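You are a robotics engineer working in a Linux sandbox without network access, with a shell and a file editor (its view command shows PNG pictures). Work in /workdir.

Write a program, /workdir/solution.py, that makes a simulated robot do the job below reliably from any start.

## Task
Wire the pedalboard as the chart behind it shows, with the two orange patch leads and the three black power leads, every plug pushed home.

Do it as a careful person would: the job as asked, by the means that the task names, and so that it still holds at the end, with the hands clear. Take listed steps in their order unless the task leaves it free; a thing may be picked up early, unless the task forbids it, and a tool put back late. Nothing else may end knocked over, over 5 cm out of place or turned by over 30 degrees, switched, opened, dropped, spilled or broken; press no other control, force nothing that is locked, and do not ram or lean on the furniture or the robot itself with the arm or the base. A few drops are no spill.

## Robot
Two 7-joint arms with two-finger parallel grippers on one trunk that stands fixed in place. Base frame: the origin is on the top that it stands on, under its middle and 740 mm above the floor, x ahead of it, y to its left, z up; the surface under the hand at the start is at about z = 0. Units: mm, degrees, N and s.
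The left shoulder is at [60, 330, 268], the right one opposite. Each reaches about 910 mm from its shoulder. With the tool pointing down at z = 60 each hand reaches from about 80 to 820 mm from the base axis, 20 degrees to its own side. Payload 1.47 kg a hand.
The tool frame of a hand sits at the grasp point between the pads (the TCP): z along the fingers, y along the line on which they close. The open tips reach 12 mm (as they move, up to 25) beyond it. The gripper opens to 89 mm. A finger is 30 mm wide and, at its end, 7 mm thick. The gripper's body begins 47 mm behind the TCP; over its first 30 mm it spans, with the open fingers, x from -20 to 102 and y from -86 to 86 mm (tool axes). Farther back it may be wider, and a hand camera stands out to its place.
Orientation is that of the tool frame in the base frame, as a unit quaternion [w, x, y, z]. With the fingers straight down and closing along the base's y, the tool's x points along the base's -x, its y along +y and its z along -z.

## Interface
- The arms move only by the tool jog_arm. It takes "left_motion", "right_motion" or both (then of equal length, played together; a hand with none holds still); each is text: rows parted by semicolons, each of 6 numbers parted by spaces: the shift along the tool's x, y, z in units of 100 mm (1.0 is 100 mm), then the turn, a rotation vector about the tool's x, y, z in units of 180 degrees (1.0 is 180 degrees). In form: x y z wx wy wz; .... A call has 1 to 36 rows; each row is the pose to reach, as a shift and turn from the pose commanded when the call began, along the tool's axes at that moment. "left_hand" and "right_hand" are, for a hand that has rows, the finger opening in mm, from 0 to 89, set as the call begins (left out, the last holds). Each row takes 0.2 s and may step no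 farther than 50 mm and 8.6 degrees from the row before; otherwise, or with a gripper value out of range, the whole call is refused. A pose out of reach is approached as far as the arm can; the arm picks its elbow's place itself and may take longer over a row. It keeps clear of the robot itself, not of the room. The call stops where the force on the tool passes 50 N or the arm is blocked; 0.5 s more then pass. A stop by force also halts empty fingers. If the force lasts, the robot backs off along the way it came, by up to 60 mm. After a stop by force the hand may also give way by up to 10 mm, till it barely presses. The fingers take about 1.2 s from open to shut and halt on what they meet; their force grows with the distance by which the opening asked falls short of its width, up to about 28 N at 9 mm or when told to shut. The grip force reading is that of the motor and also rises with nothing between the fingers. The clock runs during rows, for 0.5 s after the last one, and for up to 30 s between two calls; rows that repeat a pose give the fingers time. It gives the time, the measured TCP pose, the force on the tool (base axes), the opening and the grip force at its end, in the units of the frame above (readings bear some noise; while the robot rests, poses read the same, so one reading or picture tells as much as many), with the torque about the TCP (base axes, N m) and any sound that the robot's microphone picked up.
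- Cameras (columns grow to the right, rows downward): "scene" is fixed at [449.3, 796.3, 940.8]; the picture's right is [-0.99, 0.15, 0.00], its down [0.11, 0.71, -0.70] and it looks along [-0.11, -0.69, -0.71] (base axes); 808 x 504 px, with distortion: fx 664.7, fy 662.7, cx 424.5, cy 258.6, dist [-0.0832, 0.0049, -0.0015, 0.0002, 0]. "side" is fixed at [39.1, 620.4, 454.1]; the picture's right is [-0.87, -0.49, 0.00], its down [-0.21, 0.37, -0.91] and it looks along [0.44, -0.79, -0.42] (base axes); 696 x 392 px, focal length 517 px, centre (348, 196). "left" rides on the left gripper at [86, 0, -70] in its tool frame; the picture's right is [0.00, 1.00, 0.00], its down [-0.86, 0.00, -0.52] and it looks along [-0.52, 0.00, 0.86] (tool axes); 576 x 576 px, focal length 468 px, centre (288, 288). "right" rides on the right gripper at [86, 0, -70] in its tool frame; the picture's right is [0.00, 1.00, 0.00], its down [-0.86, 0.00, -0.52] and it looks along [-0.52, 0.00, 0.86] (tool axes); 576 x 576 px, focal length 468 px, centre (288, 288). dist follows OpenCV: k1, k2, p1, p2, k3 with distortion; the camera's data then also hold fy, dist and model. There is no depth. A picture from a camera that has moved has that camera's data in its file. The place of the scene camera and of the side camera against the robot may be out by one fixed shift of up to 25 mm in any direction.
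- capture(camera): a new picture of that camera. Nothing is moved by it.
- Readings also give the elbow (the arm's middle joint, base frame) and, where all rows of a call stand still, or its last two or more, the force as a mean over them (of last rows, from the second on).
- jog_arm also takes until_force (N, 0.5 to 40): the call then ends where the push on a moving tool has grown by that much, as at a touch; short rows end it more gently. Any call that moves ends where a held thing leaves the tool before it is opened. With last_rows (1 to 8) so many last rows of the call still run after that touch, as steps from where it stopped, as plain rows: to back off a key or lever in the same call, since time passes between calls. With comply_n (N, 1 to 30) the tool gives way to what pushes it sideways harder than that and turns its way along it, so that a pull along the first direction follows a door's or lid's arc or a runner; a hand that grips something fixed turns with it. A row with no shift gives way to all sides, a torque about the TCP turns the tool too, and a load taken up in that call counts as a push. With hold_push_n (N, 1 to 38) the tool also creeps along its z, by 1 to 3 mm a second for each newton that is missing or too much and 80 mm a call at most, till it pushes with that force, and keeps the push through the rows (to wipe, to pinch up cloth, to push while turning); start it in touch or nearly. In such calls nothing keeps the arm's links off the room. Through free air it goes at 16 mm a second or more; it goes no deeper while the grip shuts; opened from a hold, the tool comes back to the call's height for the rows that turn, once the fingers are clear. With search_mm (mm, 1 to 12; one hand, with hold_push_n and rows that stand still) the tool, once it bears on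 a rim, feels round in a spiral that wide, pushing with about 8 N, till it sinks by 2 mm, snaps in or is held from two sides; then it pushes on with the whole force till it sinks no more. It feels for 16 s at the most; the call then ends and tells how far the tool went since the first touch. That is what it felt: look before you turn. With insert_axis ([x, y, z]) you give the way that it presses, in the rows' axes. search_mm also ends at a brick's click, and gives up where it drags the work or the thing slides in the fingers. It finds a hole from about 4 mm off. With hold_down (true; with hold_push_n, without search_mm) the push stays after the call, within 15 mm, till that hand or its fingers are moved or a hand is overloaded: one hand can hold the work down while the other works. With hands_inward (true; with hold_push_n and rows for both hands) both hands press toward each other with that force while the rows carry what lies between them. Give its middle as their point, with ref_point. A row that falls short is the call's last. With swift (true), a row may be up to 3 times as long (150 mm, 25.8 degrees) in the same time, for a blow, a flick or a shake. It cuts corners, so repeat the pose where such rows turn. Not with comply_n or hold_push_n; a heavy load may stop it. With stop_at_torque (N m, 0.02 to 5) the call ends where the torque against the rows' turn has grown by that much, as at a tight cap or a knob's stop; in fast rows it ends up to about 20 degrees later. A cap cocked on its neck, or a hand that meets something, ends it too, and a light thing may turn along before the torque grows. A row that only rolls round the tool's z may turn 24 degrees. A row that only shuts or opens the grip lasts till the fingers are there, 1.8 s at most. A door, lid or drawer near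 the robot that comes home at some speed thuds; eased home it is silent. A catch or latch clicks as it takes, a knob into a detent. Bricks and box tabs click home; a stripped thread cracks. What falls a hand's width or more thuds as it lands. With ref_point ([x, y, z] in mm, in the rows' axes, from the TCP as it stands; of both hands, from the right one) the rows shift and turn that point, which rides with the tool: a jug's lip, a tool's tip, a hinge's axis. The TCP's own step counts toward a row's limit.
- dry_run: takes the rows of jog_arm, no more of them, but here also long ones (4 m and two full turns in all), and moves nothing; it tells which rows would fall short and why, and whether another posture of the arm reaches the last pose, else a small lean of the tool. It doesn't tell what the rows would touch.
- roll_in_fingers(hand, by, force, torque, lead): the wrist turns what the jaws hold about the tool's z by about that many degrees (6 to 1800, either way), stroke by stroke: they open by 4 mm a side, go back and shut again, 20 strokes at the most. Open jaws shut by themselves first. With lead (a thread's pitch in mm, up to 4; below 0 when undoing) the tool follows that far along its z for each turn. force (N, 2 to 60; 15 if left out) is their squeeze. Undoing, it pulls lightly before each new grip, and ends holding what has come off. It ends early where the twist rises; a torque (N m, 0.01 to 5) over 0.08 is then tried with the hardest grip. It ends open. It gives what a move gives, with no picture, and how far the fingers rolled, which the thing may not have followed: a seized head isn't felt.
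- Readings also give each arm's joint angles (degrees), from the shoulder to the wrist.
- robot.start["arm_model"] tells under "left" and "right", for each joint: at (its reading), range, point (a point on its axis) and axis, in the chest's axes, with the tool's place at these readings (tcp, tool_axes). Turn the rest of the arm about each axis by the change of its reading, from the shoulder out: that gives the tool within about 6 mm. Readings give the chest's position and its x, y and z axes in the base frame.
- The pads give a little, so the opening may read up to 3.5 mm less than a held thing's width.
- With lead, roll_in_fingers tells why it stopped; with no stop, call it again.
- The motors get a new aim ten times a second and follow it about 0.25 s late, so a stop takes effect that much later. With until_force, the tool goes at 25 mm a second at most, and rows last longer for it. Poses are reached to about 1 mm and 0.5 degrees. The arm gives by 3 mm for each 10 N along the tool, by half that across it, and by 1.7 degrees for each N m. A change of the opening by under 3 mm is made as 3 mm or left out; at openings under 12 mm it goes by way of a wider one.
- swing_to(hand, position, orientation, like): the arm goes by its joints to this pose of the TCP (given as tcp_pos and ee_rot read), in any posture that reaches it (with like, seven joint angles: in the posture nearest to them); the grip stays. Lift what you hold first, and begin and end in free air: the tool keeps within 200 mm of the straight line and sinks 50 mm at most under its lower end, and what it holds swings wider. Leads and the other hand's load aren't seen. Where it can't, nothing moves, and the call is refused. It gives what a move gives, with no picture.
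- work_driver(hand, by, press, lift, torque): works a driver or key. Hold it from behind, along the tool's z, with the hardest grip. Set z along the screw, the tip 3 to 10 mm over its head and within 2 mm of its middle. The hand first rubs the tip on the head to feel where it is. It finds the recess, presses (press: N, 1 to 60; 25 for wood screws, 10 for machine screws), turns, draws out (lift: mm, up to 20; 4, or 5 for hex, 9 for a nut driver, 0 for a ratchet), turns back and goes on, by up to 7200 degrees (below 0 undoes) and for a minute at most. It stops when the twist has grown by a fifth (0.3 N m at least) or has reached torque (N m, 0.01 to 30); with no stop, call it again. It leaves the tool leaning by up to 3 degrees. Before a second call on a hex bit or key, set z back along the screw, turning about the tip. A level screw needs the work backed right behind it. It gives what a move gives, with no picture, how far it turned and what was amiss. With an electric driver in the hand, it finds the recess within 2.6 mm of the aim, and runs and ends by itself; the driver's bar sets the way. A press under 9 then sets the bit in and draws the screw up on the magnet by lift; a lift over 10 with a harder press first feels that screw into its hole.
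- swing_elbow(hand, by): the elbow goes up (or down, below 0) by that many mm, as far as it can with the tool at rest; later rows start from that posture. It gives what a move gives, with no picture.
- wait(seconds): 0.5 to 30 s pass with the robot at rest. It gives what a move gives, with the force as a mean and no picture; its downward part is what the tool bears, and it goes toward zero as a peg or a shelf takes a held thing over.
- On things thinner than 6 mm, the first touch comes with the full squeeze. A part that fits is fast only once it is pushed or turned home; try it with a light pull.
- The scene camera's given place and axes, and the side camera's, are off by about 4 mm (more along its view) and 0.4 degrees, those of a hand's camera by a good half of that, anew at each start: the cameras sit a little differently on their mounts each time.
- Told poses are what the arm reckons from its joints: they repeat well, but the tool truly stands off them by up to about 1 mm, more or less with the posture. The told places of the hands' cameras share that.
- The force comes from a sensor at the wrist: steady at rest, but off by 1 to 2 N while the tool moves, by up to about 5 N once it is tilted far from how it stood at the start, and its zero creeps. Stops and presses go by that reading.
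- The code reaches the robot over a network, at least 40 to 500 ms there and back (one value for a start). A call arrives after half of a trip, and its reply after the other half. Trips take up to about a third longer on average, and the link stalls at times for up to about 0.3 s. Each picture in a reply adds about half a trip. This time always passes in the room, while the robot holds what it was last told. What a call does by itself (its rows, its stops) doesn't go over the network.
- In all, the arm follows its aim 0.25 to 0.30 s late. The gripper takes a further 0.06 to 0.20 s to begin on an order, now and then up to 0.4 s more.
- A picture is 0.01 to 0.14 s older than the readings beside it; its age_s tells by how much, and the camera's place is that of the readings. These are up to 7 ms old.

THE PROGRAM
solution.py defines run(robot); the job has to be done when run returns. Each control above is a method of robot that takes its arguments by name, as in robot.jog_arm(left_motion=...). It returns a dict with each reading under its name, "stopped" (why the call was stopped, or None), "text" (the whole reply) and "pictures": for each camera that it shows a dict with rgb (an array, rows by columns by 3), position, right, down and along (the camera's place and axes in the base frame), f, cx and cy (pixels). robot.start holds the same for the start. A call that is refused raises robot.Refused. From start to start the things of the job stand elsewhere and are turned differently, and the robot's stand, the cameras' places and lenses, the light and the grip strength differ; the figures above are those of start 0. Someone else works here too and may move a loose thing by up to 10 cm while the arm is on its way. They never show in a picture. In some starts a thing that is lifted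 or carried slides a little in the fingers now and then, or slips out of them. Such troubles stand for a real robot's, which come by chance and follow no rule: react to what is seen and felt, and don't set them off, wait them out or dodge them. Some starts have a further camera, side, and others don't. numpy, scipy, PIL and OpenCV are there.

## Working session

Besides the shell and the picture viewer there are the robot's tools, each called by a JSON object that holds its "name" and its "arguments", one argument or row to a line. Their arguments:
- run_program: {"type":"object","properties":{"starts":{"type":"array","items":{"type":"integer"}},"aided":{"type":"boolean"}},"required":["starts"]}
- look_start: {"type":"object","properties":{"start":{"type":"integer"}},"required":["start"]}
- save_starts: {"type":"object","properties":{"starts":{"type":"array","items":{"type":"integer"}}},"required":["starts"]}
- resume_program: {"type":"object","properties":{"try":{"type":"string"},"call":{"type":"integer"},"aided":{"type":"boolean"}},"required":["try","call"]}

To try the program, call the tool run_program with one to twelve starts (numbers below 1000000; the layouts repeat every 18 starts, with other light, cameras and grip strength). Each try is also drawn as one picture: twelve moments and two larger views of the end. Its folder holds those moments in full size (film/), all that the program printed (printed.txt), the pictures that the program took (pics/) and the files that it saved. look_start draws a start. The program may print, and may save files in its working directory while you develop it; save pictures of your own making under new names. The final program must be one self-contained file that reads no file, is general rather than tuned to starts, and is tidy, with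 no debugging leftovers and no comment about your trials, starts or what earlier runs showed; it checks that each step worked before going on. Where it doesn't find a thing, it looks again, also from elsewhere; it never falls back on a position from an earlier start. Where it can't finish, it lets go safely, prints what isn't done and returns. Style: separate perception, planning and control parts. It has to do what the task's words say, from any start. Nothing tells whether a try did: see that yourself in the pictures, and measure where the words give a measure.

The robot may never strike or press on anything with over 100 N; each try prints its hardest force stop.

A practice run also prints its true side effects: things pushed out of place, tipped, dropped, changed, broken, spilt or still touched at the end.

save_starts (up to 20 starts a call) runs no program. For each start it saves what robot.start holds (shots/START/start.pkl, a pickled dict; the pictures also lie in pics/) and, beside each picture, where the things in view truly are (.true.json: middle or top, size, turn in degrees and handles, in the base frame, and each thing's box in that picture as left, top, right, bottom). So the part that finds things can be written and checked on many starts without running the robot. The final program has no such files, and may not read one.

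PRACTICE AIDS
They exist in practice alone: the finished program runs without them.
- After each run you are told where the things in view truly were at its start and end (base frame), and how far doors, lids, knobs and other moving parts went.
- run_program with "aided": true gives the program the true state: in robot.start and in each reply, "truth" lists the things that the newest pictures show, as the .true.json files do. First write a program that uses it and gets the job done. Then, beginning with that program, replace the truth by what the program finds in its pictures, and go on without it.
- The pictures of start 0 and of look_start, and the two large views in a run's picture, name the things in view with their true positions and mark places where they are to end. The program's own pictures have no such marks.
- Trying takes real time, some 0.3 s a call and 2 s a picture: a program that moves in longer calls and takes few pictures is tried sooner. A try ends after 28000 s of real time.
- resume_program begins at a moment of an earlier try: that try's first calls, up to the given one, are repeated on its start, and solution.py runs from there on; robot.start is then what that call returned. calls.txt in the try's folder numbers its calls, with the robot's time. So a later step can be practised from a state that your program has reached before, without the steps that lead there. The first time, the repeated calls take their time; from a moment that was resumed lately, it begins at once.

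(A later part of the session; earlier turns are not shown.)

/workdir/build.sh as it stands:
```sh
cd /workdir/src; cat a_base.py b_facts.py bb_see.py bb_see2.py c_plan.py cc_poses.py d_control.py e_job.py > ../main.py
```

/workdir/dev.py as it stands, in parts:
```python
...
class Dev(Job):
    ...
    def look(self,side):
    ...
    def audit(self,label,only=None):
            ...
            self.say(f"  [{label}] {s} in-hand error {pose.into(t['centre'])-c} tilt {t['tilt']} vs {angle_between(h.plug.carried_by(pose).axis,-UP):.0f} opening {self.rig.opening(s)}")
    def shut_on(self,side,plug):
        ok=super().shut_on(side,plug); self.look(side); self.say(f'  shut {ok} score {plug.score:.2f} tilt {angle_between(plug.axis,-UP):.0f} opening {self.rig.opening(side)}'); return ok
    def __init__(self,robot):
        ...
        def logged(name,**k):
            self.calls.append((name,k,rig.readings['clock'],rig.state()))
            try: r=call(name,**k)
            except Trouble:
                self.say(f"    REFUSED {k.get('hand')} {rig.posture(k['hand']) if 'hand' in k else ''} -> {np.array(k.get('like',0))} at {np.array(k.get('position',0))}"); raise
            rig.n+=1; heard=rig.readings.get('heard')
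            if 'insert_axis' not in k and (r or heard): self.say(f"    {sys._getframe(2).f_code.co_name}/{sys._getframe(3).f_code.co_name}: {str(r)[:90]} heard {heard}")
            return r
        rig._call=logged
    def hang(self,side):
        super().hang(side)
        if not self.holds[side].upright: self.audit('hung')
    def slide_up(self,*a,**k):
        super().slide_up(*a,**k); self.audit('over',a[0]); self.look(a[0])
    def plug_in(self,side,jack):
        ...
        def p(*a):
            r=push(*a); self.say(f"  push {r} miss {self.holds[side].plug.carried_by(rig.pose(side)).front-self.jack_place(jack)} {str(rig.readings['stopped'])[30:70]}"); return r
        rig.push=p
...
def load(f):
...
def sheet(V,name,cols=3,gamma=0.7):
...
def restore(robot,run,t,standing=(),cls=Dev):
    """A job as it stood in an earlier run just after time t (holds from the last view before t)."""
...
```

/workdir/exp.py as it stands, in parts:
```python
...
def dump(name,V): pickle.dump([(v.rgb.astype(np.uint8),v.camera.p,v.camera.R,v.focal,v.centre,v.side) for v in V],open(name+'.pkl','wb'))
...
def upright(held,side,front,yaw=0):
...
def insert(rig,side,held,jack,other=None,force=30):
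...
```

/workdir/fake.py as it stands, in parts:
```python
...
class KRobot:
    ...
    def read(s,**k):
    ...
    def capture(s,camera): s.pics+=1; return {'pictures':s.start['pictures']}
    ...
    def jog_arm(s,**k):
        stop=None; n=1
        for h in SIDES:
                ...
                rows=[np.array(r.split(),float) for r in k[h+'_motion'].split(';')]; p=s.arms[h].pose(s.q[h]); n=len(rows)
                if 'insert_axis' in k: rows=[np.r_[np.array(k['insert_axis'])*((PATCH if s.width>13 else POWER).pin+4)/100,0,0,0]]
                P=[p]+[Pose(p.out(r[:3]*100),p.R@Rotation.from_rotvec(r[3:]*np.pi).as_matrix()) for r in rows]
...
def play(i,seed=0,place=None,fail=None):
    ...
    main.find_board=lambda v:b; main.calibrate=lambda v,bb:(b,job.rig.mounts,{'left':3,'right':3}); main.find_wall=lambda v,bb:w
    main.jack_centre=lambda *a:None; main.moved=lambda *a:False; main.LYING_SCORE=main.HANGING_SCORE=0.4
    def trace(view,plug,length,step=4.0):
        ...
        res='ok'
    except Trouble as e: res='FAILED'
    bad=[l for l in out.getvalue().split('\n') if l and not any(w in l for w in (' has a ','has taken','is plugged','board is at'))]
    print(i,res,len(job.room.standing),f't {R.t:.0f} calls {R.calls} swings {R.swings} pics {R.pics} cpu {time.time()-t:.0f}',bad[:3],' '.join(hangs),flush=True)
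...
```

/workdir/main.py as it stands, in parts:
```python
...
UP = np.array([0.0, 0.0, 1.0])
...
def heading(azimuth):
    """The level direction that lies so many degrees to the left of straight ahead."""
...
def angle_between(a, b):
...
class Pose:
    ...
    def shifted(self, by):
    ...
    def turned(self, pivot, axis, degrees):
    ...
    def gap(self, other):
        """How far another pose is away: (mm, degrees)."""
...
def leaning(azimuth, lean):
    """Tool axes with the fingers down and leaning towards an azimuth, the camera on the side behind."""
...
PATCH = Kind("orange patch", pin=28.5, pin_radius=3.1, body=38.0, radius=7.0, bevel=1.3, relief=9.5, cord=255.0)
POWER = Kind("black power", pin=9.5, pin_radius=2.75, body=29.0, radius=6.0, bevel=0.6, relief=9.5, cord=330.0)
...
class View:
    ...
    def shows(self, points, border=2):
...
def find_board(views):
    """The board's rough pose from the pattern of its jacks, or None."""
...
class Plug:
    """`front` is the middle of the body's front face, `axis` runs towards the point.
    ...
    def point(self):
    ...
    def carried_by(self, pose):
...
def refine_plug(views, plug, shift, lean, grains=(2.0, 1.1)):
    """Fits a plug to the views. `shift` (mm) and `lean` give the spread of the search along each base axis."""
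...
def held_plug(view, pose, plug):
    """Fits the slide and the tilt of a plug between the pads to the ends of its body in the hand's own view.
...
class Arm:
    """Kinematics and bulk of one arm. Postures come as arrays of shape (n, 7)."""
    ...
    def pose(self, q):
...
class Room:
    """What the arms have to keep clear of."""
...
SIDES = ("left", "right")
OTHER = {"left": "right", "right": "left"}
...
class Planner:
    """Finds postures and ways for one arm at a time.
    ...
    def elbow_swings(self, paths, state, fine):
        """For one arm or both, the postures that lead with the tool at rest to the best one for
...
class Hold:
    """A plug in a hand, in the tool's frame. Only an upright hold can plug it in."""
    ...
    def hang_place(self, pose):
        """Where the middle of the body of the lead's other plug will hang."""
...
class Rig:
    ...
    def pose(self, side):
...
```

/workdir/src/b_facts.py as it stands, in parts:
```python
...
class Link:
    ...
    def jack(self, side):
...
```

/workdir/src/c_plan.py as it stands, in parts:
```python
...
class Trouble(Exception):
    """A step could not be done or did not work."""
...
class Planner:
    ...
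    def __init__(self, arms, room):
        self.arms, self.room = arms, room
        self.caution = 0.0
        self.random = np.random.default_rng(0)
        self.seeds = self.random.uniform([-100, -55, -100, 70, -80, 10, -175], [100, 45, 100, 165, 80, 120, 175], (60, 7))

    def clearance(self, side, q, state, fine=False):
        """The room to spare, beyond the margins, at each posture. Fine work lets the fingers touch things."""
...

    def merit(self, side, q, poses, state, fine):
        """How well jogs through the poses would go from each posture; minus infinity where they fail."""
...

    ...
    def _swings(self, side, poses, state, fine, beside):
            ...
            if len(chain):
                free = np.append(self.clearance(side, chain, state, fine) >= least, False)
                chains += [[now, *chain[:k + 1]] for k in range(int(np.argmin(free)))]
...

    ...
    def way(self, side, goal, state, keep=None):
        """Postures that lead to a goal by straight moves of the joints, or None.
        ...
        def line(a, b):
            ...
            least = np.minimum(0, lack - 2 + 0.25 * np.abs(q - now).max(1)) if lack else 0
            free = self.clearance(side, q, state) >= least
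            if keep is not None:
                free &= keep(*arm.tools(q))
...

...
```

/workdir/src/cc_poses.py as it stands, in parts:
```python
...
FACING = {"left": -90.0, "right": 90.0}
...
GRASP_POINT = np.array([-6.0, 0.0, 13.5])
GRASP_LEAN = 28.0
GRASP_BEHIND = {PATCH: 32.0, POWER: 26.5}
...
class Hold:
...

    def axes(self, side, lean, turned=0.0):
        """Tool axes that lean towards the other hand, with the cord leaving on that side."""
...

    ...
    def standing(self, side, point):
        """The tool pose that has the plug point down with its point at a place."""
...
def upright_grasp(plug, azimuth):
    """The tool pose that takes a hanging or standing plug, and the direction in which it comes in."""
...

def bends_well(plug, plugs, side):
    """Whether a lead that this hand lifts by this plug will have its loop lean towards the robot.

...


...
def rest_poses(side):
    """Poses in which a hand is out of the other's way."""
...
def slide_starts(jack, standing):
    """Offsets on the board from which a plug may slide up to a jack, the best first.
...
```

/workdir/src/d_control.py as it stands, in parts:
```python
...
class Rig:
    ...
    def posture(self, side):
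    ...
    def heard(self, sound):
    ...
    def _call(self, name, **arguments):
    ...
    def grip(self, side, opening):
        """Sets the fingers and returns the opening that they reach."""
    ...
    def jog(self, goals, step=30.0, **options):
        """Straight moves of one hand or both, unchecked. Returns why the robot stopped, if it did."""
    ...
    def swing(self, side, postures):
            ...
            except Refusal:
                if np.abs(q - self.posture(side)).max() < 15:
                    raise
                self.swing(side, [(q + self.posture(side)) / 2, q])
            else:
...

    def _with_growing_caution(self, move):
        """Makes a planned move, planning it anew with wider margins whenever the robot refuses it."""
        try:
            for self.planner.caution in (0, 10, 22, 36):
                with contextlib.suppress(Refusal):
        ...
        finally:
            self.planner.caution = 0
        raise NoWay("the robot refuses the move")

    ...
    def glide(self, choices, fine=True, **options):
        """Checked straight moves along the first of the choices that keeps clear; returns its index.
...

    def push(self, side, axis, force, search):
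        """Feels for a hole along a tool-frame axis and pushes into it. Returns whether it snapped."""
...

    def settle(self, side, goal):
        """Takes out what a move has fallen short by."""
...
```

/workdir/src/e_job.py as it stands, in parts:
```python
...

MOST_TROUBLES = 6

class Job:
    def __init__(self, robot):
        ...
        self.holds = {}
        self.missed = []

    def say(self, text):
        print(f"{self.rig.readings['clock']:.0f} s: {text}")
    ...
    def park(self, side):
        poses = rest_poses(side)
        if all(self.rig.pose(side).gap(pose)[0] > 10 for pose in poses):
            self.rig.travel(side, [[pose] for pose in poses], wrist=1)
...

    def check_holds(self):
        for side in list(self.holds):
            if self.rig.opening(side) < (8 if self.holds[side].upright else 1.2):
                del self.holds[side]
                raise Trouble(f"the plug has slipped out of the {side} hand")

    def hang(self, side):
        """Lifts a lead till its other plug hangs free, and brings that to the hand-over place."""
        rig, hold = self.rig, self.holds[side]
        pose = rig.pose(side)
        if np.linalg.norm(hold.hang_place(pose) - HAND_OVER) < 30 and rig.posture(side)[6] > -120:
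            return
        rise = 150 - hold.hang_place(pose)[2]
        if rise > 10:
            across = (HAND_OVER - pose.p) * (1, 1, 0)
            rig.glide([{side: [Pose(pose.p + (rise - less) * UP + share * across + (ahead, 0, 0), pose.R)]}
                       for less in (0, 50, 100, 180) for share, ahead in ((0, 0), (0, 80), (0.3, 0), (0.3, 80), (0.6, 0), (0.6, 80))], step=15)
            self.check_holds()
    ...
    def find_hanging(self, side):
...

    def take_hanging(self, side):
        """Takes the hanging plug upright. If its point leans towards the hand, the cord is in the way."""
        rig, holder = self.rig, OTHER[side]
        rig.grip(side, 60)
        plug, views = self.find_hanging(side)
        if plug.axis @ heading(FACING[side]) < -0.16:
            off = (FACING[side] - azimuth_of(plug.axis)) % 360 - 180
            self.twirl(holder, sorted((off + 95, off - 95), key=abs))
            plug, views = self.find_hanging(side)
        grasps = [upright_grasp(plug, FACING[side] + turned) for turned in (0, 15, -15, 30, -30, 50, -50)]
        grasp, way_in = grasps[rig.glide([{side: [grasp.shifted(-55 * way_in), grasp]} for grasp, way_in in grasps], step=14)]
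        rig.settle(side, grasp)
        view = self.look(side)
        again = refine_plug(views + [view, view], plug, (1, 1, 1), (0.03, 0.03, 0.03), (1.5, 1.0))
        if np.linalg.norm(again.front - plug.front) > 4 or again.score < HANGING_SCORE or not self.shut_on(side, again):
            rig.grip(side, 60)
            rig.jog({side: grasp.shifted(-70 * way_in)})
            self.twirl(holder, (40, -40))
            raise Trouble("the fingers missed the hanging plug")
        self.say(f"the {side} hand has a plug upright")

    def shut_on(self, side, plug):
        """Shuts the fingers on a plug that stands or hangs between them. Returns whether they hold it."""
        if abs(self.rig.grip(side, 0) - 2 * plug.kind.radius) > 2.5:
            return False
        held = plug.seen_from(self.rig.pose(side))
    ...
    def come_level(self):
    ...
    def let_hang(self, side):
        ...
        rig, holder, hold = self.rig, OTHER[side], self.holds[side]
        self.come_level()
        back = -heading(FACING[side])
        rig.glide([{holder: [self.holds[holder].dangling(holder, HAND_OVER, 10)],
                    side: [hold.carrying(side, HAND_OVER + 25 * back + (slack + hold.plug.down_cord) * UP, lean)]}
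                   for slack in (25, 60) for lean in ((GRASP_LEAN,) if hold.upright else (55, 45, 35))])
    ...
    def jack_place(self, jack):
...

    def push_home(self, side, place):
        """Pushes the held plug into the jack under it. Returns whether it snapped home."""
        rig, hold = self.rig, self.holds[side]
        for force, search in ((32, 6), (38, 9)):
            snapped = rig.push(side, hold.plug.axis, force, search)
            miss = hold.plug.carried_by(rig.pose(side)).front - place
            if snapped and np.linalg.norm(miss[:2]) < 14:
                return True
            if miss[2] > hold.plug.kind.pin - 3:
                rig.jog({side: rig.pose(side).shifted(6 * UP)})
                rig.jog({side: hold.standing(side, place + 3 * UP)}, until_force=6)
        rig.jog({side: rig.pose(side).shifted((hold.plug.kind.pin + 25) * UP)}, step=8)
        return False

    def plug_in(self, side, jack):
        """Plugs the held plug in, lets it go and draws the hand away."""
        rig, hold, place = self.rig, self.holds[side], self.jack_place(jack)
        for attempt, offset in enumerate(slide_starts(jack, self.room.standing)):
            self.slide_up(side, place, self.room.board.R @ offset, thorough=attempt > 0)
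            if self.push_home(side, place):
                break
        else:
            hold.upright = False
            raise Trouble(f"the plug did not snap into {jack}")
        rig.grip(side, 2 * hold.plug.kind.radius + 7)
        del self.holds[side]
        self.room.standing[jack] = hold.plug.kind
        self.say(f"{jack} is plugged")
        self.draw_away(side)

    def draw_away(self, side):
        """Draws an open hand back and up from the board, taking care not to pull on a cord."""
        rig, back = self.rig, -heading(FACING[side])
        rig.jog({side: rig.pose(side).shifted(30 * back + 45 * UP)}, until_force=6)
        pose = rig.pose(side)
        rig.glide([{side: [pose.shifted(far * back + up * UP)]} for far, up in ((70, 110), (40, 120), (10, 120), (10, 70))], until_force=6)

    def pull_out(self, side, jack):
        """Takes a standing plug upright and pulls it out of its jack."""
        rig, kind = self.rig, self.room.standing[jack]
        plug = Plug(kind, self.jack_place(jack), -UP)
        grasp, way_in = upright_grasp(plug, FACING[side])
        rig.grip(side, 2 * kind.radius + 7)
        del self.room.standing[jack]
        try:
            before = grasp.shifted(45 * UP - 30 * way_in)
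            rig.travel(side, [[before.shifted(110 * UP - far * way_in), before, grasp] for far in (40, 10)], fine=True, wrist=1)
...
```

{"name": "resume_program", "arguments": {
  "try": "020_start26",
  "call": 312,
  "aided": true
}}

```text
start 26: the program ran to its end; ended at 657 s after 32 calls; force stops 0; side effects: pb patch0 b is still touched; pb power0 is still touched; picture: runs/023_start26/film.png
truly, at the start (base frame, mm): orange patch lead middle [276.0, -247.0, 3.0]; orange patch plug middle [192.0, -193.0, 7.0], turned -93.0 degrees; orange patch plug middle [190.0, -229.0, 7.0], turned -93.0 degrees; orange patch lead middle [301.0, -327.0, 3.0]; orange patch plug middle [203.0, -301.0, 7.0], turned -95.0 degrees; orange patch plug middle [200.0, -337.0, 7.0], turned -95.0 degrees; black power lead middle [291.0, 94.0, 5.0]; black power plug middle [218.0, 55.0, 6.0], turned -88.0 degrees; black power plug middle [219.0, 19.0, 6.0], turned -88.0 degrees; black power lead middle [372.0, 168.0, 3.0]; black power plug middle [271.0, 201.0, 6.0], turned -101.0 degrees; black power plug middle [266.0, 166.0, 6.0], turned -99.0 degrees; black power lead middle [298.0, 195.0, 3.0]; black power plug middle [205.0, 241.0, 6.0], turned -105.0 degrees; black power plug middle [189.0, 208.0, 6.0], turned -105.0 degrees; wiring chart middle [634.0, -117.0, 133.0], turned -90.0 degrees
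truly, at the end (base frame, mm): orange patch lead middle [358.0, 4.0, 179.0]; orange patch plug middle [398.0, -50.0, 72.0], turned -29.0 degrees; orange patch plug middle [355.0, 70.0, 187.0], turned -155.0 degrees; orange patch lead middle [357.0, -138.0, 141.0]; orange patch plug middle [398.0, -158.0, 72.0], turned 35.0 degrees; orange patch plug middle [398.0, -110.0, 72.0], turned -172.0 degrees; black power lead middle [447.0, -49.0, 110.0]; black power plug middle [467.0, -80.0, 89.0], turned -141.0 degrees; black power plug middle [398.0, -80.0, 79.0], turned 45.0 degrees; black power lead middle [372.0, 168.0, 3.0]; black power plug middle [271.0, 201.0, 6.0], turned -100.0 degrees; black power plug middle [266.0, 166.0, 6.0], turned -99.0 degrees; black power lead middle [298.0, 195.0, 3.0]; black power plug middle [205.0, 241.0, 6.0], turned -105.0 degrees; black power plug middle [189.0, 208.0, 6.0], turned -105.0 degrees; wiring chart middle [634.0, -117.0, 133.0], turned -90.0 degrees
610 s:     run/<module>: stopped in row 2 (right hand): the force on the tool changed by as much as was asked; the  heard None
stopped [398.1, -78.8, 129.8] [-0.1, 1.6, -1.4] [-0.03, 0.06, 0.0] 20.8
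613 s:     run/<module>: stopped in row 7 (right hand): the force on the tool changed by as much as was asked; the  heard None
up went [-1.3  0.9  4.9] True
  pulled [396.5, -77.4, 136.7] [-1.4, 4.8, -8.7] [0.05, 0.11, 0.0] 20.4
620 s:     run/<module>: stopped in row 12 (right hand): the force on the tool changed by as much as was asked; the heard None
back went [ -2.5 -16.   -1.7] True
  pulled [395.0, -97.4, 127.4] [-1.0, 7.5, -5.1] [-0.01, 0.07, 0.04] 20.4
627 s:     run/<module>: stopped in row 10 (right hand): the force on the tool changed by as much as was asked; the heard None
+x went [11.9  0.1  0.4] True
  pulled [411.0, -78.9, 130.3] [-7.6, 2.4, 3.7] [0.0, 0.24, -0.06] 22.0
634 s:     run/<module>: stopped in row 12 (right hand): the force on the tool changed by as much as was asked; the heard None
-x went [-11.8  -0.9   1.1] True
  pulled [385.0, -80.2, 131.4] [7.3, 1.2, -0.1] [-0.1, -0.13, 0.02] 22.0
fwd-up went [ 0.7 17.6 17.9] False
open 40 [397.6, -79.5, 129.6] [-0.4, 0.9, 0.1] [-0.09, -0.01, -0.03] 39.6
40 up went [-0.1  0.  24.6] False
open 10 [398.5, -78.8, 130.3] [0.3, 0.2, 0.4] [-0.04, 0.02, -0.01] 9.6
10 up went [ 0.4  0.2 24.6] False
```

```bash
cd /workdir && cat > twirl_test.py <<'E'
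from dev import *
import glob
for d in sorted(glob.glob('runs/020_start*'))[:4]:
    V=load(d+'/views.pkl'); C=pickle.load(open(d+'/calls.pkl','rb')); start=int(d.split('start')[1])
    s=pickle.load(open(f'shots/{start%18}/start.pkl','rb'))
    arms={h:Arm(s,h) for h in SIDES}
    S=[v for v in V if v.why=='look_from'][:6]; room=Room(-486,find_board(S)); pl=Planner(arms,room)
    H=[v for v in V if v.why=='find_hanging'][1::2]
    for v in H[:9]:
        st=min(C,key=lambda c:abs(c[2]-v.t))[3]; holder=OTHER[v.side]; p,R,op,h=v.hands[holder]
        hold=Hold(Plug(PATCH if op>12.8 else POWER,*h),True); pose=arms[holder].pose(st[holder][0]); pivot=hold.hang_place(pose)
        res=''
        for alone in (0,1):
            for a in (-120,-95,-70,-45,-25,25,45,70,95,120):
                path=[pose]+[pose.turned(pivot,UP,k*a) for k in (0.5,1)]
                state=dict(st)
                if alone: state[v.side]=(arms[v.side].zero*0+np.array([0,-40,0,120,0,70,0]),60)
                res+='+' if pl.elbow_swings({holder:path},state,True) is not None else '.'
                if a==-25: res+='|'
            res+='   '
        print(start,round(v.t),holder,'2nd' if h[1][2]>0.8 else '1st',res,st[holder][0].round(),pose.p.round())
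E
python3 twirl_test.py
```

```text
21 100 right 1st +++++|++++.   +++++|++++.    [  3. -33.  21.  97.  26. 107. -59.] [250. -77. 522.]
21 140 left 2nd +++++|+++..   +++++|+++..    [ 14. -32.  20. 103.  19. 101. 126.] [251.  69. 483.]
21 402 right 1st ..+++|++++.   ..+++|++++.    [  1. -38.  20. 104.  28. 105. 117.] [250. -89. 494.]
21 439 left 2nd +++++|++...   +++++|++...    [ 14. -32.  20. 102.  19. 102. 126.] [250.  67. 484.]
21 568 left 1st ..+++|+++++   ..+++|+++++    [ 19. -25.  13.  84.  20. 112. -51.] [251.  87. 569.]
21 605 right 2nd ..+++|+++..   ..+++|+++..    [ -4. -25.  30.  80.  24. 116. 125.] [250. -66. 559.]
21 767 right 1st +++++|++++.   +++++|++++.    [  2. -37.  20. 104.  27. 104. -62.] [251. -89. 494.]
21 789 right 1st +++++|+++..   +++++|+++..    [ 11. -17.  18.  90.  21. 108. -94.] [305. -70. 494.]
21 822 right 1st +++++|+....   +++++|+....    [  19.    6.   24.   65.   11.  118. -120.] [337. -19. 494.]
22 101 right 1st +++++|++++.   +++++|++++.    [  3. -35.  20. 100.  26. 106. -61.] [250. -87. 509.]
22 140 left 2nd +++++|++...   +++++|++...    [ 14. -32.  20. 102.  19. 102. 127.] [251.  68. 482.]
22 362 right 2nd ..+++|+++++   ..+++|+++++    [  0. -35.  26. 102.  25. 105. 120.] [251. -69. 483.]
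22 484 left 1st ..+++|+++++   ..+++|+++++    [ 18. -25.  13.  84.  20. 112. -51.] [250.  87. 569.]
22 521 right 2nd ..+++|+++..   ..+++|+++..    [ -5. -26.  30.  81.  24. 116. 125.] [250. -67. 557.]
22 626 right 1st +++++|++++.   +++++|++++.    [  2. -38.  20. 104.  27. 105. -62.] [250. -90. 495.]
22 665 left 2nd +++++|++...   +++++|++...    [ 14. -32.  20. 103.  19. 101. 126.] [250.  68. 483.]
22 885 right 2nd ..+++|+++++   ..+++|+++++    [  1. -35.  26. 102.  25. 104. 121.] [251. -69. 486.]
22 998 left 1st ...++|++++.   ...++|++++.    [ 18. -20.  15.  74.  19. 115. -47.] [250.  73. 595.]
26 94 right 1st +++++|++++.   +++++|++++.    [  2. -37.  20. 104.  27. 105. -62.] [250. -89. 495.]
26 132 left 2nd +++++|+++..   +++++|+++..    [ 14. -31.  20. 102.  19. 102. 127.] [251.  67. 483.]
26 250 left 1st ...++|++++.   ...++|++++.    [ 28. -19.  10.  74.  16. 114. -44.] [250.  73. 595.]
26 272 left 1st +++++|.....   +++++|.....    [ -9. -14.  68.  57.  -0. 122.  63.] [178.  -6. 595.]
26 315 right 2nd ..+++|+++..   ..+++|+++..    [ -5. -26.  30.  80.  24. 116. 124.] [250. -66. 560.]
26 337 right 2nd +++++|+....   +++++|+....    [  7.   3.  39.  56.  10. 123.  83.] [307. -34. 559.]
26 477 right 1st ..+++|++++.   ..+++|++++.    [  1. -36.  21. 100.  27. 107. 118.] [250. -86. 509.]
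26 507 right 1st +++++|+....   +++++|+....    [ 15.   4.  26.  65.  13. 119.  66.] [332. -29. 510.]
26 549 left 2nd +++++|++...   +++++|++...    [ 14. -32.  20. 103.  19. 101. 127.] [250.  69. 484.]
31 106 right 1st ..+++|++++.   ..+++|++++.    [  6. -32.  20.  97.  25. 106. 122.] [250. -77. 522.]
31 142 left 2nd +++++|++...   +++++|++...    [ 14. -32.  20. 102.  19. 102. 126.] [250.  69. 483.]
31 254 left 1st ...++|++++.   ...++|++++.    [ 21. -19.  14.  74.  19. 115. -46.] [250.  73. 594.]
31 277 left 1st +++++|+....   +++++|+....    [ -8. -24.  52.  64.  11. 119.  44.] [178.   8. 594.]
31 320 right 2nd ..+++|+++..   ..+++|+++..    [ -7. -26.  30.  81.  25. 116. 124.] [250. -68. 558.]
31 338 right 2nd ..+++|+++..   ..+++|+++..    [ -7. -26.  30.  81.  25. 116. 124.] [250. -68. 558.]
31 376 right 2nd .++++|++...   .++++|++...    [ 78.  -8. -30.  68.   7. 118. 103.] [292. -54. 558.]
31 394 right 2nd .++++|++...   .++++|++...    [ 78.  -8. -30.  68.   7. 118. 103.] [292. -54. 558.]
31 709 right 1st +++++|++++.   +++++|++++.    [  4. -33.  21.  97.  26. 107. -58.] [251. -77. 522.]
```

```bash
cd /workdir && cp -r src src_020 && python3 - <<'E'
def sub(f,a,b,n=1):
    s=open(f).read(); assert s.count(a)>=1,(f,a); assert n!=1 or s.count(a)==1,(f,a); open(f,'w').write(s.replace(a,b))
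def between(f,a,b,new):
    s=open(f).read(); i=s.index(a); j=s.index(b,i); open(f,'w').write(s[:i]+new+s[j:])
P,C,J,Q='src/c_plan.py','src/d_control.py','src/e_job.py','src/cc_poses.py'
# refused postures
sub(P,"        self.caution = 0.0\n","        self.caution = 0.0\n        self.refused = []\n")
sub(P,"    def merit(self, side, q, poses, state, fine):",'''    def unrefused(self, q):
        """Which postures lie away from those that the robot has refused to go to."""
        return (np.abs(q[:, None] - np.reshape(self.refused, (-1, 7))).max(2) > 5).all(1)

    def merit(self, side, q, poses, state, fine):''')
sub(P,"free = np.append(self.clearance(side, chain, state, fine) >= least, False)","free = np.append((self.clearance(side, chain, state, fine) >= least) & self.unrefused(chain), False)")
sub(P,"            free = self.clearance(side, q, state) >= least\n","            free = (self.clearance(side, q, state) >= least) & self.unrefused(q)\n")
sub(C,"                if np.abs(q - self.posture(side)).max() < 15:\n                    raise","                if np.abs(q - self.posture(side)).max() < 15:\n                    self.planner.refused.append(q)\n                    raise")
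sub(C,'planning it anew with wider margins whenever the robot refuses it."""','planning it anew, and with wider margins, whenever the robot refuses it."""')
sub(C,"in (0, 10, 22, 36):","in (0, 3, 10, 22, 36):")
sub(C,"            self.planner.caution = 0\n","            self.planner.caution, self.planner.refused = 0, []\n")
between(C,"    def push(self","    def settle",'''    def push(self, side, axis, force, search=None):
        """Pushes along a tool-frame axis, feeling for a hole first if asked to. Returns whether something snapped."""
        def press(rows, newtons, **options):
            self._call("jog_arm", **{side + "_motion": "; ".join(["0 0 0 0 0 0"] * rows)}, hold_push_n=newtons,
                       insert_axis=np.asarray(axis).tolist(), **options)
            return self.heard("snap")

        if search:
            return press(3, force, search_mm=search)
        return any([press(15, force), press(8, 2)])

''')
# holds
sub(Q,"    def axes(self, side, lean, turned=0.0):",'''    def sits_well(self):
        """Whether the plug sits between the pads nearly enough as it should to be pushed home."""
        slide = (self.plug.front - GRASP_POINT) @ self.plug.axis - GRASP_BEHIND[self.plug.kind]
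        return -4.5 < slide < 6 and angle_between(leaning(0, GRASP_LEAN) @ self.plug.axis, -UP) < 9

    def axes(self, side, lean, turned=0.0):''')
sub(Q,"def bends_well(",'''def hindrance(axis, azimuth):
    """How much a hanging plug's point leans too far towards a hand that faces an azimuth; its cord is then in the way."""
    return max(0, -axis @ heading(azimuth) - 0.16)


def bends_well(''')
between(J,"    def check_holds(self):","    def hang(self",'''    def check_holds(self):
        for side, hold in list(self.holds.items()):
            if self.rig.opening(side) < 1.2:
                del self.holds[side]
                raise Trouble(f"the plug has slipped out of the {side} hand")
            if hold.upright and self.rig.opening(side) < 9:
                hold.upright = False
                raise Trouble(f"the plug has slid off its body in the {side} hand")

    def examine(self, side):
        """Looks how a hand's upright plug sits now. Returns whether it still counts as upright."""
        hold = self.holds[side]
        hold.plug = held_plug(self.look(side), self.rig.pose(side), hold.plug)
        hold.upright = hold.sits_well()
        return hold.upright

''')
between(J,"    def take_hanging(self","    def shut_on",'''    def take_hanging(self, side):
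        """Takes the hanging plug upright, from a side on which its cord is not in the way."""
        rig, holder, facing = self.rig, OTHER[side], FACING[side]
        rig.grip(side, 60)
        plug, views = self.find_hanging(side)
        if hindrance(plug.axis, facing):
            costs = {angle: hindrance(1.5 * plug.axis, facing - angle) + abs(angle) / 2000 for angle in range(-120, 121, 15)}
            self.twirl(holder, sorted(costs, key=costs.get))
            plug, views = self.find_hanging(side)
        turns = sorted((0, 15, -15, 30, -30, 50, -50), key=lambda turned: hindrance(plug.axis, facing + turned) + abs(turned) / 1000)
        grasps = [upright_grasp(plug, facing + turned) for turned in turns]
        grasp, way_in = grasps[rig.glide([{side: [grasp.shifted(-55 * way_in), grasp]} for grasp, way_in in grasps], step=14)]
        rig.settle(side, grasp)
        view = self.look(side)
        again = refine_plug(views + [view, view], plug, (1, 1, 1), (0.03, 0.03, 0.03), (1.5, 1.0))
        unmoved = np.linalg.norm(again.front - plug.front) < 4 and again.score > 0.87 * plug.score
        if not (unmoved and self.shut_on(side, again) and self.examine(side)):
            rig.grip(side, 60)
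            self.holds.pop(side, None)
            rig.jog({side: grasp.shifted(-70 * way_in)})
            self.twirl(holder, (40, -40))
            raise Trouble("the fingers missed the hanging plug")
        self.say(f"the {side} hand has a plug upright")

''')
sub(J,"        self.come_level()\n        place = self.jack_place(link.jack(first))",'''        self.come_level()
        if not all([self.examine(side) for side in SIDES]):
            raise Trouble("a plug has shifted in the fingers")
        place = self.jack_place(link.jack(first))''')
between(J,"    def push_home(self","    def pull_out",'''    def push_home(self, side, place):
        """Lowers the held plug into the jack under it and pushes. Returns whether it snapped home."""
        rig, hold = self.rig, self.holds[side]
        rig.jog({side: hold.standing(side, place - 7 * UP)}, step=2, until_force=5)
        snapped = rig.heard("snap")
        for force, search in ((30, 5), (38, 8)):
            if place[2] - hold.plug.carried_by(rig.pose(side)).point[2] > 4.5:
                snapped |= rig.push(side, hold.plug.axis, force)
            else:
                rig.jog({side: rig.pose(side).shifted(3 * UP)})
                rig.jog({side: hold.standing(side, place + 2 * UP)}, until_force=5)
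                snapped |= rig.push(side, hold.plug.axis, force, search)
            if snapped:
                break
        if snapped and np.linalg.norm((hold.plug.carried_by(rig.pose(side)).front - place)[:2]) < 14:
            return True
        rig.jog({side: rig.pose(side).shifted((hold.plug.kind.pin + 35) * UP)}, step=8)
        rig.popped &= not snapped
        return False

    def plug_in(self, side, jack):
        """Plugs the held plug in, lets it go and draws the hand away."""
        rig, hold, place = self.rig, self.holds[side], self.jack_place(jack)
        for attempt, offset in enumerate(slide_starts(jack, self.room.standing)):
            if self.examine(side) or attempt == 0:
                self.slide_up(side, place, self.room.board.R @ offset, thorough=attempt > 0)
                if self.push_home(side, place):
                    rig.grip(side, 2 * hold.plug.kind.radius + 7)
                    del self.holds[side]
                    self.room.standing[jack] = hold.plug.kind
                    self.say(f"{jack} is plugged")
                    return self.draw_away(side)
        hold.upright = False
        raise Trouble(f"the plug did not snap into {jack}")

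    def draw_away(self, side):
        """Draws an open hand up from the board. Where a cord holds it back, it slackens that and tries another way."""
        rig, back = self.rig, -heading(FACING[side])
        start, opening = rig.pose(side), rig.opening(side)
        self.caught.add(side)
        for far, wider in ((30, 0), (-15, 0), (50, 0), (0, 18), (-25, 18), (50, 18), (10, -12)):
            above = start.shifted(far * back + 48 * UP)
            rig.grip(side, opening + wider)
            if not rig.jog({side: above}, until_force=6):
                try:
                    rig.glide([{side: [above.shifted(share * far * back + up * UP)]}
                               for up in (150, 110, 70) for share in (2, 1, 0)], until_force=6)
                    self.caught.remove(side)
                    return
                except Trouble:
                    rig.jog({side: above}, until_force=6)
            rig.jog({side: start.shifted(12 * back + 22 * UP)}, until_force=6)
        raise Trouble(f"a cord holds the {side} hand back")

''')
sub(J,"        self.missed = []\n","        self.missed = []\n        self.caught = set()\n")
sub(J,"        poses = rest_poses(side)\n","        if side in self.caught:\n            self.draw_away(side)\n        poses = rest_poses(side)\n")
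between(J,"    def pull_out(self","        rig.grip(side, 2 * kind.radius + 7)\n        del self.room",'''    def pull_out(self, side, jack):
        """Takes a standing plug upright and pulls it out of its jack."""
        rig, kind = self.rig, self.room.standing[jack]
        plug = Plug(kind, self.jack_place(jack), -UP)
        grasp, way_in = upright_grasp(plug, FACING[side])
        grasp = grasp.shifted(-3 * UP)
        if side in self.caught:
            self.draw_away(side)
''')
sub(J,"MOST_TROUBLES = 6","MOST_TROUBLES = 8")
# dev logging
D='dev.py'
sub(D,"            except Trouble:\n                self.say(f\"    REFUSED {k.get('hand')}","            except Trouble as e:\n                self.say(f\"    REFUSED {str(e)[:160]} {k.get('hand')}")
sub(D,"ok=super().shut_on(side,plug); self.look(side); self.say(","ok=super().shut_on(side,plug); self.say(")
sub(D,"self.audit('over',a[0]); self.look(a[0])","self.audit('over',a[0])")
sub(D,"    def hang(self,side):",'''    def examine(self,side):
        ok=super().examine(side); p=self.holds[side].plug
        self.say(f"  examine {side} {ok} slide {(p.front-GRASP_POINT)@p.axis-GRASP_BEHIND[p.kind]:.1f} tilt {math.degrees(math.atan2(p.axis[0],p.axis[2]))-GRASP_LEAN:.1f}"); return ok
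    def twirl(self,side,angles):
        a=self.rig.pose(side); super().twirl(side,angles); self.say(f'  twirl wanted {angles[0]} did {a.gap(self.rig.pose(side))[1]:.0f}')
    def hang(self,side):''')
sub(D,'''self.say(f"  push {r} miss''','''self.say(f"  push {a[2:]} {r} F {rig.force(side)} miss''')
E
sh build.sh; cat > solution.py <<'E'
import sys; sys.path.insert(0,'/workdir')
from dev import *
def run(robot):
    job=restore(robot,'020_start26',600,('TUNER OUT','FUZZ IN','FUZZ 12V','supply 12V')); rig=job.rig
    rig.grip('right',21); del job.holds['right']; job.room.standing['FUZZ OUT']=PATCH
    job.draw_away('right'); job.say(f"away {rig.pose('right').p} {rig.force('right')}"); robot.capture(camera='left')
    job.plug_in('left','ECHO IN')
    for s in SIDES: job.park(s)
    pickle.dump(job.saved,open('views.pkl','wb')); print('_'*2600)
E
```

```text
(no output)
```

{"name": "resume_program", "arguments": {
  "try": "020_start26",
  "call": 312,
  "aided": true
}}

```text
start 26: the program ran to its end; ended at 655 s after 24 calls; force stops 0; side effects: none; picture: runs/024_start26/film.png
truly, at the start (base frame, mm): orange patch lead middle [276.0, -247.0, 3.0]; orange patch plug middle [192.0, -193.0, 7.0], turned -93.0 degrees; orange patch plug middle [190.0, -229.0, 7.0], turned -93.0 degrees; orange patch lead middle [301.0, -327.0, 3.0]; orange patch plug middle [203.0, -301.0, 7.0], turned -95.0 degrees; orange patch plug middle [200.0, -337.0, 7.0], turned -95.0 degrees; black power lead middle [291.0, 94.0, 5.0]; black power plug middle [218.0, 55.0, 6.0], turned -88.0 degrees; black power plug middle [219.0, 19.0, 6.0], turned -88.0 degrees; black power lead middle [372.0, 168.0, 3.0]; black power plug middle [271.0, 201.0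, 6.0], turned -101.0 degrees; black power plug middle [266.0, 166.0, 6.0], turned -99.0 degrees; black power lead middle [298.0, 195.0, 3.0]; black power plug middle [205.0, 241.0, 6.0], turned -105.0 degrees; black power plug middle [189.0, 208.0, 6.0], turned -105.0 degrees; wiring chart middle [634.0, -117.0, 133.0], turned -90.0 degrees
truly, at the end (base frame, mm): orange patch lead middle [368.0, -33.0, 142.0]; orange patch plug middle [398.0, -50.0, 72.0], turned -29.0 degrees; orange patch plug middle [398.0, -2.0, 72.0], turned -156.0 degrees; orange patch lead middle [357.0, -139.0, 140.0]; orange patch plug middle [398.0, -158.0, 72.0], turned 35.0 degrees; orange patch plug middle [398.0, -110.0, 72.0], turned -172.0 degrees; black power lead middle [454.0, -45.0, 110.0]; black power plug middle [466.0, -80.0, 89.0], turned -142.0 degrees; black power plug middle [399.0, -81.0, 79.0], turned 46.0 degrees; black power lead middle [372.0, 168.0, 3.0]; black power plug middle [271.0, 201.0, 6.0], turned -100.0 degrees; black power plug middle [266.0, 166.0, 6.0], turned -99.0 degrees; black power lead middle [298.0, 195.0, 3.0]; black power plug middle [205.0, 241.0, 6.0], turned -105.0 degrees; black power plug middle [189.0, 208.0, 6.0], turned -105.0 degrees; white shipping box lid flap middle [370.0, 367.0, 2.0], turned to 0.0 degrees (shut 90.0, open 0.0)
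truly, parts that move: white shipping box lid flap turns from 90 (shut) to 0 (open) degrees: 0 at the start, 0 to 0 on the way, 0 at the end
__________________________________________________________________________________________________________________________________________________________________________________________________________________________________________________________________________________________________________________________________________________________________________________________________________________________________________________________________________________________________________________________________________________________________________________________________________________________________________________________________________________________________________________________________________________________________________________________________________________________________________________________________________________________________________________________________________________________________________________________________________________________________________________________________________________________________________________________________________________________________________________________________________________________________________________________________________________________________________________________________________________________________________________________________________________________________________________________________________________________________________________________________________________________________________________________________________________________________________________________________________________________________________________________________________________________________________________________________________________________________________________________________________________________________________________________________________________________________________________________________________________________________________________________________________________________________________________________________________________________________________________________________________________________________________________________________________________________________________________________________________________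_________________________________________________________________________________________________________________________________________________________________________________________________________________________________________________
```

```bash
cd /workdir && cut -c1-250 runs/024_start26/printed.txt | grep -v '^_'
```

```text
610 s:     draw_away/run: stopped in row 2 (right hand): the force on the tool changed by as much as was asked; the  heard None
622 s: away [398.6 -16.  301.4] [-0.2  0.4  0.3]
622 s:   examine left True slide -0.0 tilt 1.9
630 s:   [over] left in-hand error [ 1.2  0.2 -0.9] tilt 2 vs 1 opening 14.0
638 s:   push (30,) True F [-1.7 -2.4  1.7] miss [-0.3 -1.4 -2.8] 
640 s: ECHO IN is plugged
651 s:   [done] [('o', [-31.0, 47.0, 77.0]), ('o', [-41.0, -60.0, 75.0]), ('b', [55.0, 35.0, 45.0])]
```

View /workdir/runs/024_start26/film.png

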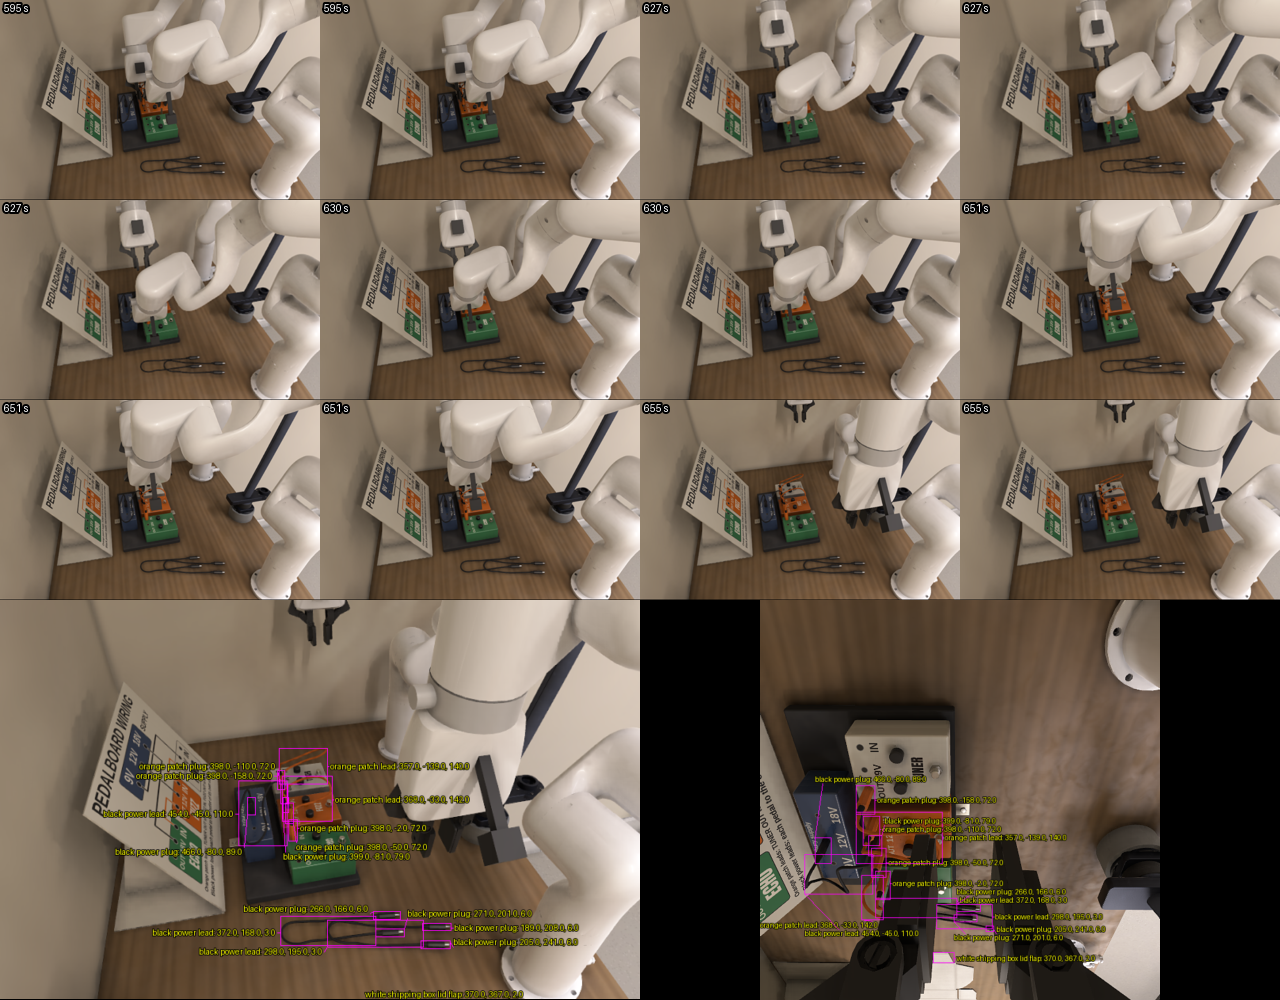

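```bash
cd /workdir && python3 - <<'E'
import json,glob,collections
for i in range(18):
    names={}
    for f in glob.glob(f'shots/{i}/pics/*.true.json'):
        d=json.load(open(f)); d=d['things'] if isinstance(d,dict) else d
        for t in d:
            if 'plug' not in t['name'] and 'lead' not in t['name'] and 'chart' not in t['name']: names[t['name']]=(t.get('centre'),t.get('size'))
    print(i,names)
E
```

```text
0 {}
1 {}
2 {}
3 {'white shipping box lid flap': ([370.0, 367.0, 2.0], None)}
4 {}
5 {}
6 {}
7 {'white shipping box lid flap': ([371.0, 368.0, 2.0], None)}
8 {'white shipping box lid flap': ([370.0, 367.0, 2.0], None)}
9 {}
10 {}
11 {}
12 {}
13 {}
14 {}
15 {}
16 {}
17 {}
```

```bash
cd /workdir && python3 - <<'E'
from dev import *
import glob
ims=[]
for r in ('020_start21','020_start22','020_start31','020_start35','020_start42','020_start26'):
    V=load(f'runs/{r}/views.pkl'); P=np.array([370,440,30.])
    W=[v for v in V if v.shows(P,40) and v.why in('look_from','find_hanging')]
    W.sort(key=lambda v:np.linalg.norm(v.camera.p-P)); ims+=W[:1]
sheet(ims,'tmp/a.png')
E
```

```text
(no output)
```

View /workdir/tmp/a.png

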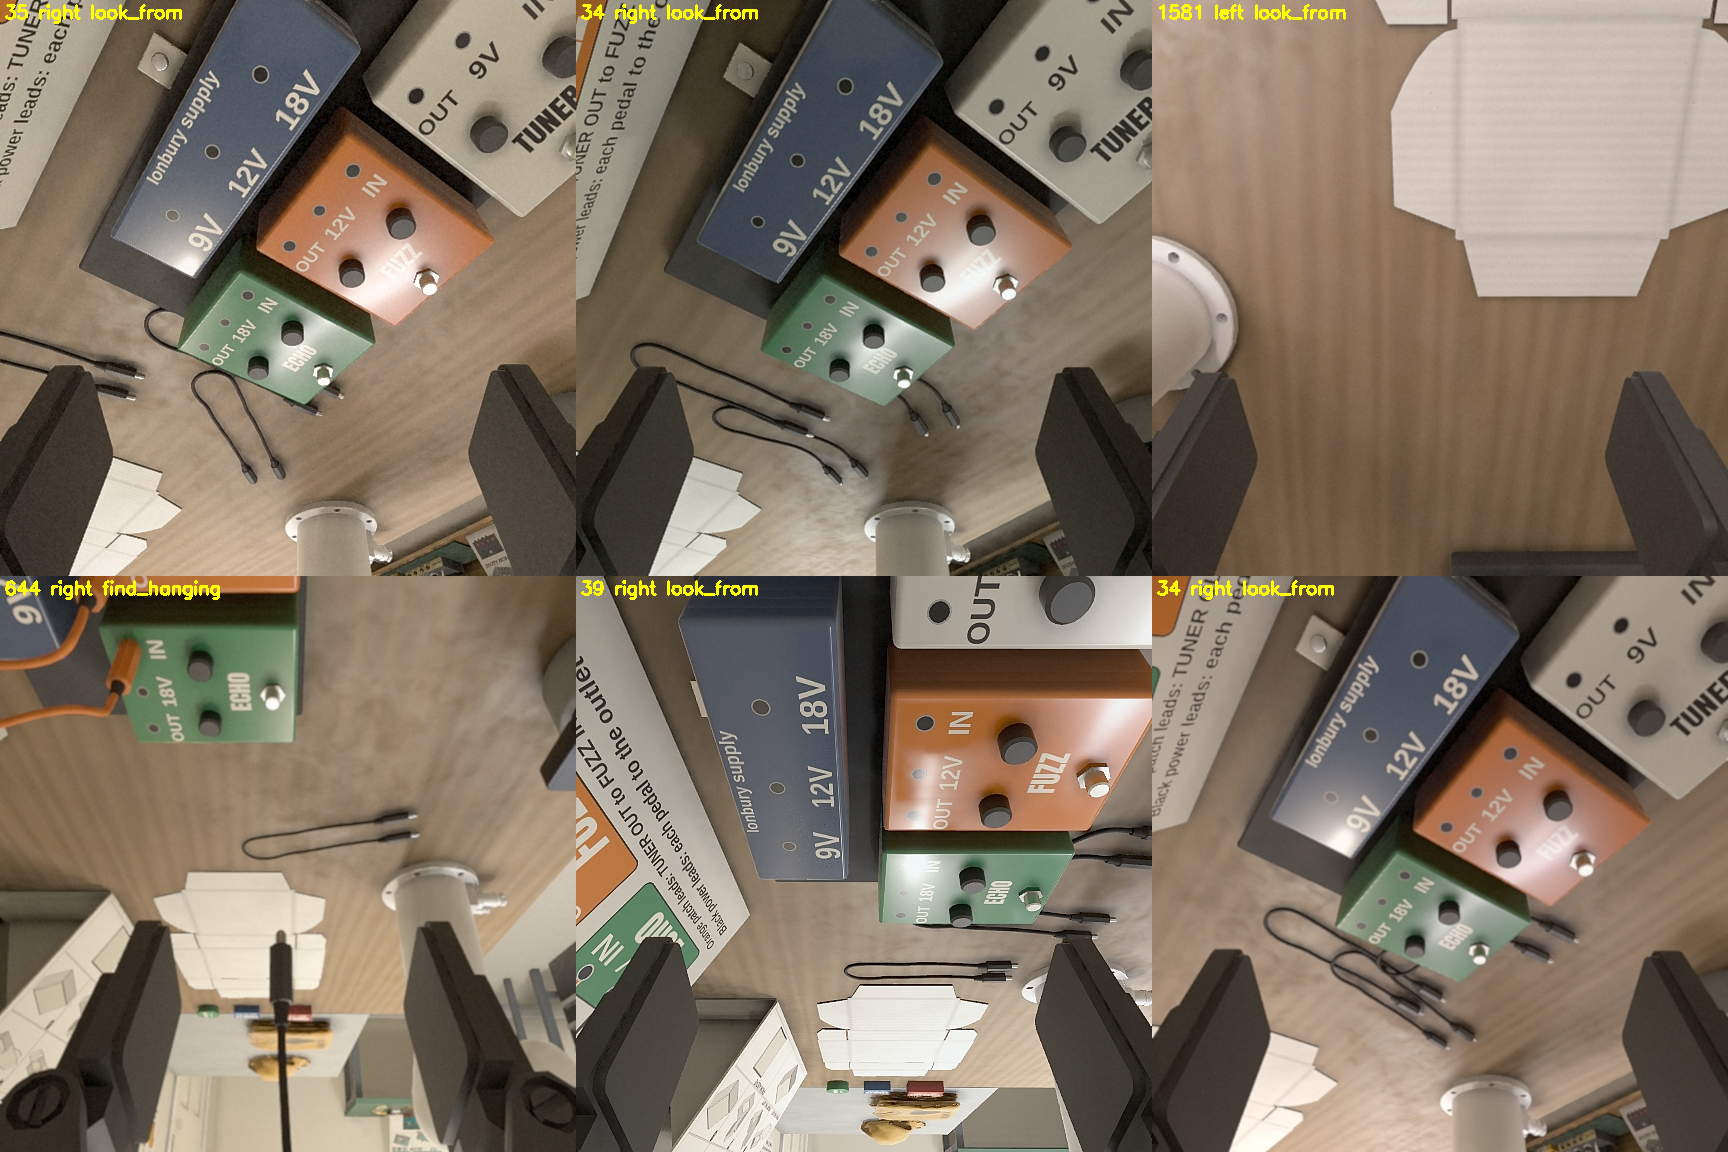

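```bash
cd /workdir && python3 - <<'E'
s=open('fake.py').read()
s=s.replace("if 'insert_axis' in k: rows=[np.r_[np.array(k['insert_axis'])*((PATCH if s.width>13 else POWER).pin+4)/100,0,0,0]]","if 'insert_axis' in k: rows=[np.r_[np.array(k['insert_axis'])*((PATCH if s.width>13 else POWER).pin-7)/100*(k['hold_push_n']>5),0,0,0]]")
s=s.replace("main.jack_centre=lambda *a:None;","main.held_plug=lambda v,pose,plug:plug; main.jack_centre=lambda *a:None;")
open('fake.py','w').write(s)
E
(timeout 550 python3 fake.py 1,2,10 > tmp/f1.txt 2>&1 &); timeout 550 python3 fake.py 11,14,15 > tmp/f2.txt 2>&1; sleep 5; cat tmp/f1.txt tmp/f2.txt
printf "import sys; sys.path.insert(0,'/workdir')\nfrom dev import run\n" > solution.py
```

```text
1 ok 10 t 617 calls 347 swings 104 pics 104 cpu 10 [] r1:32/13/x250 l1:17/128/x250 r1:21/64/x250 l1:19/87/x250 l1:27/90/x250
2 ok 10 t 628 calls 354 swings 111 pics 104 cpu 10 [] r1:22/39/x250 l1:21/103/x250 r3:82/77/x436 l1:18/53/x250 l1:32/63/x250
10 ok 10 t 629 calls 354 swings 111 pics 104 cpu 10 [] r3:82/80/x274 l1:21/134/x250 r2:40/80/x334 l1:25/92/x250 l1:20/27/x250
11 ok 10 t 622 calls 349 swings 106 pics 104 cpu 10 [] r2:51/14/x273 l1:12/127/x250 r2:17/274/x250 l1:24/103/x250 l1:15/98/x250
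14 ok 10 t 621 calls 350 swings 107 pics 104 cpu 10 [] r1:24/78/x250 l1:24/73/x250 r1:28/81/x250 l1:22/79/x250 l1:36/87/x250
15 ok 10 t 617 calls 347 swings 104 pics 104 cpu 10 [] r1:26/51/x250 l1:16/62/x250 r1:19/68/x250 l1:20/31/x250 l1:18/57/x250
```

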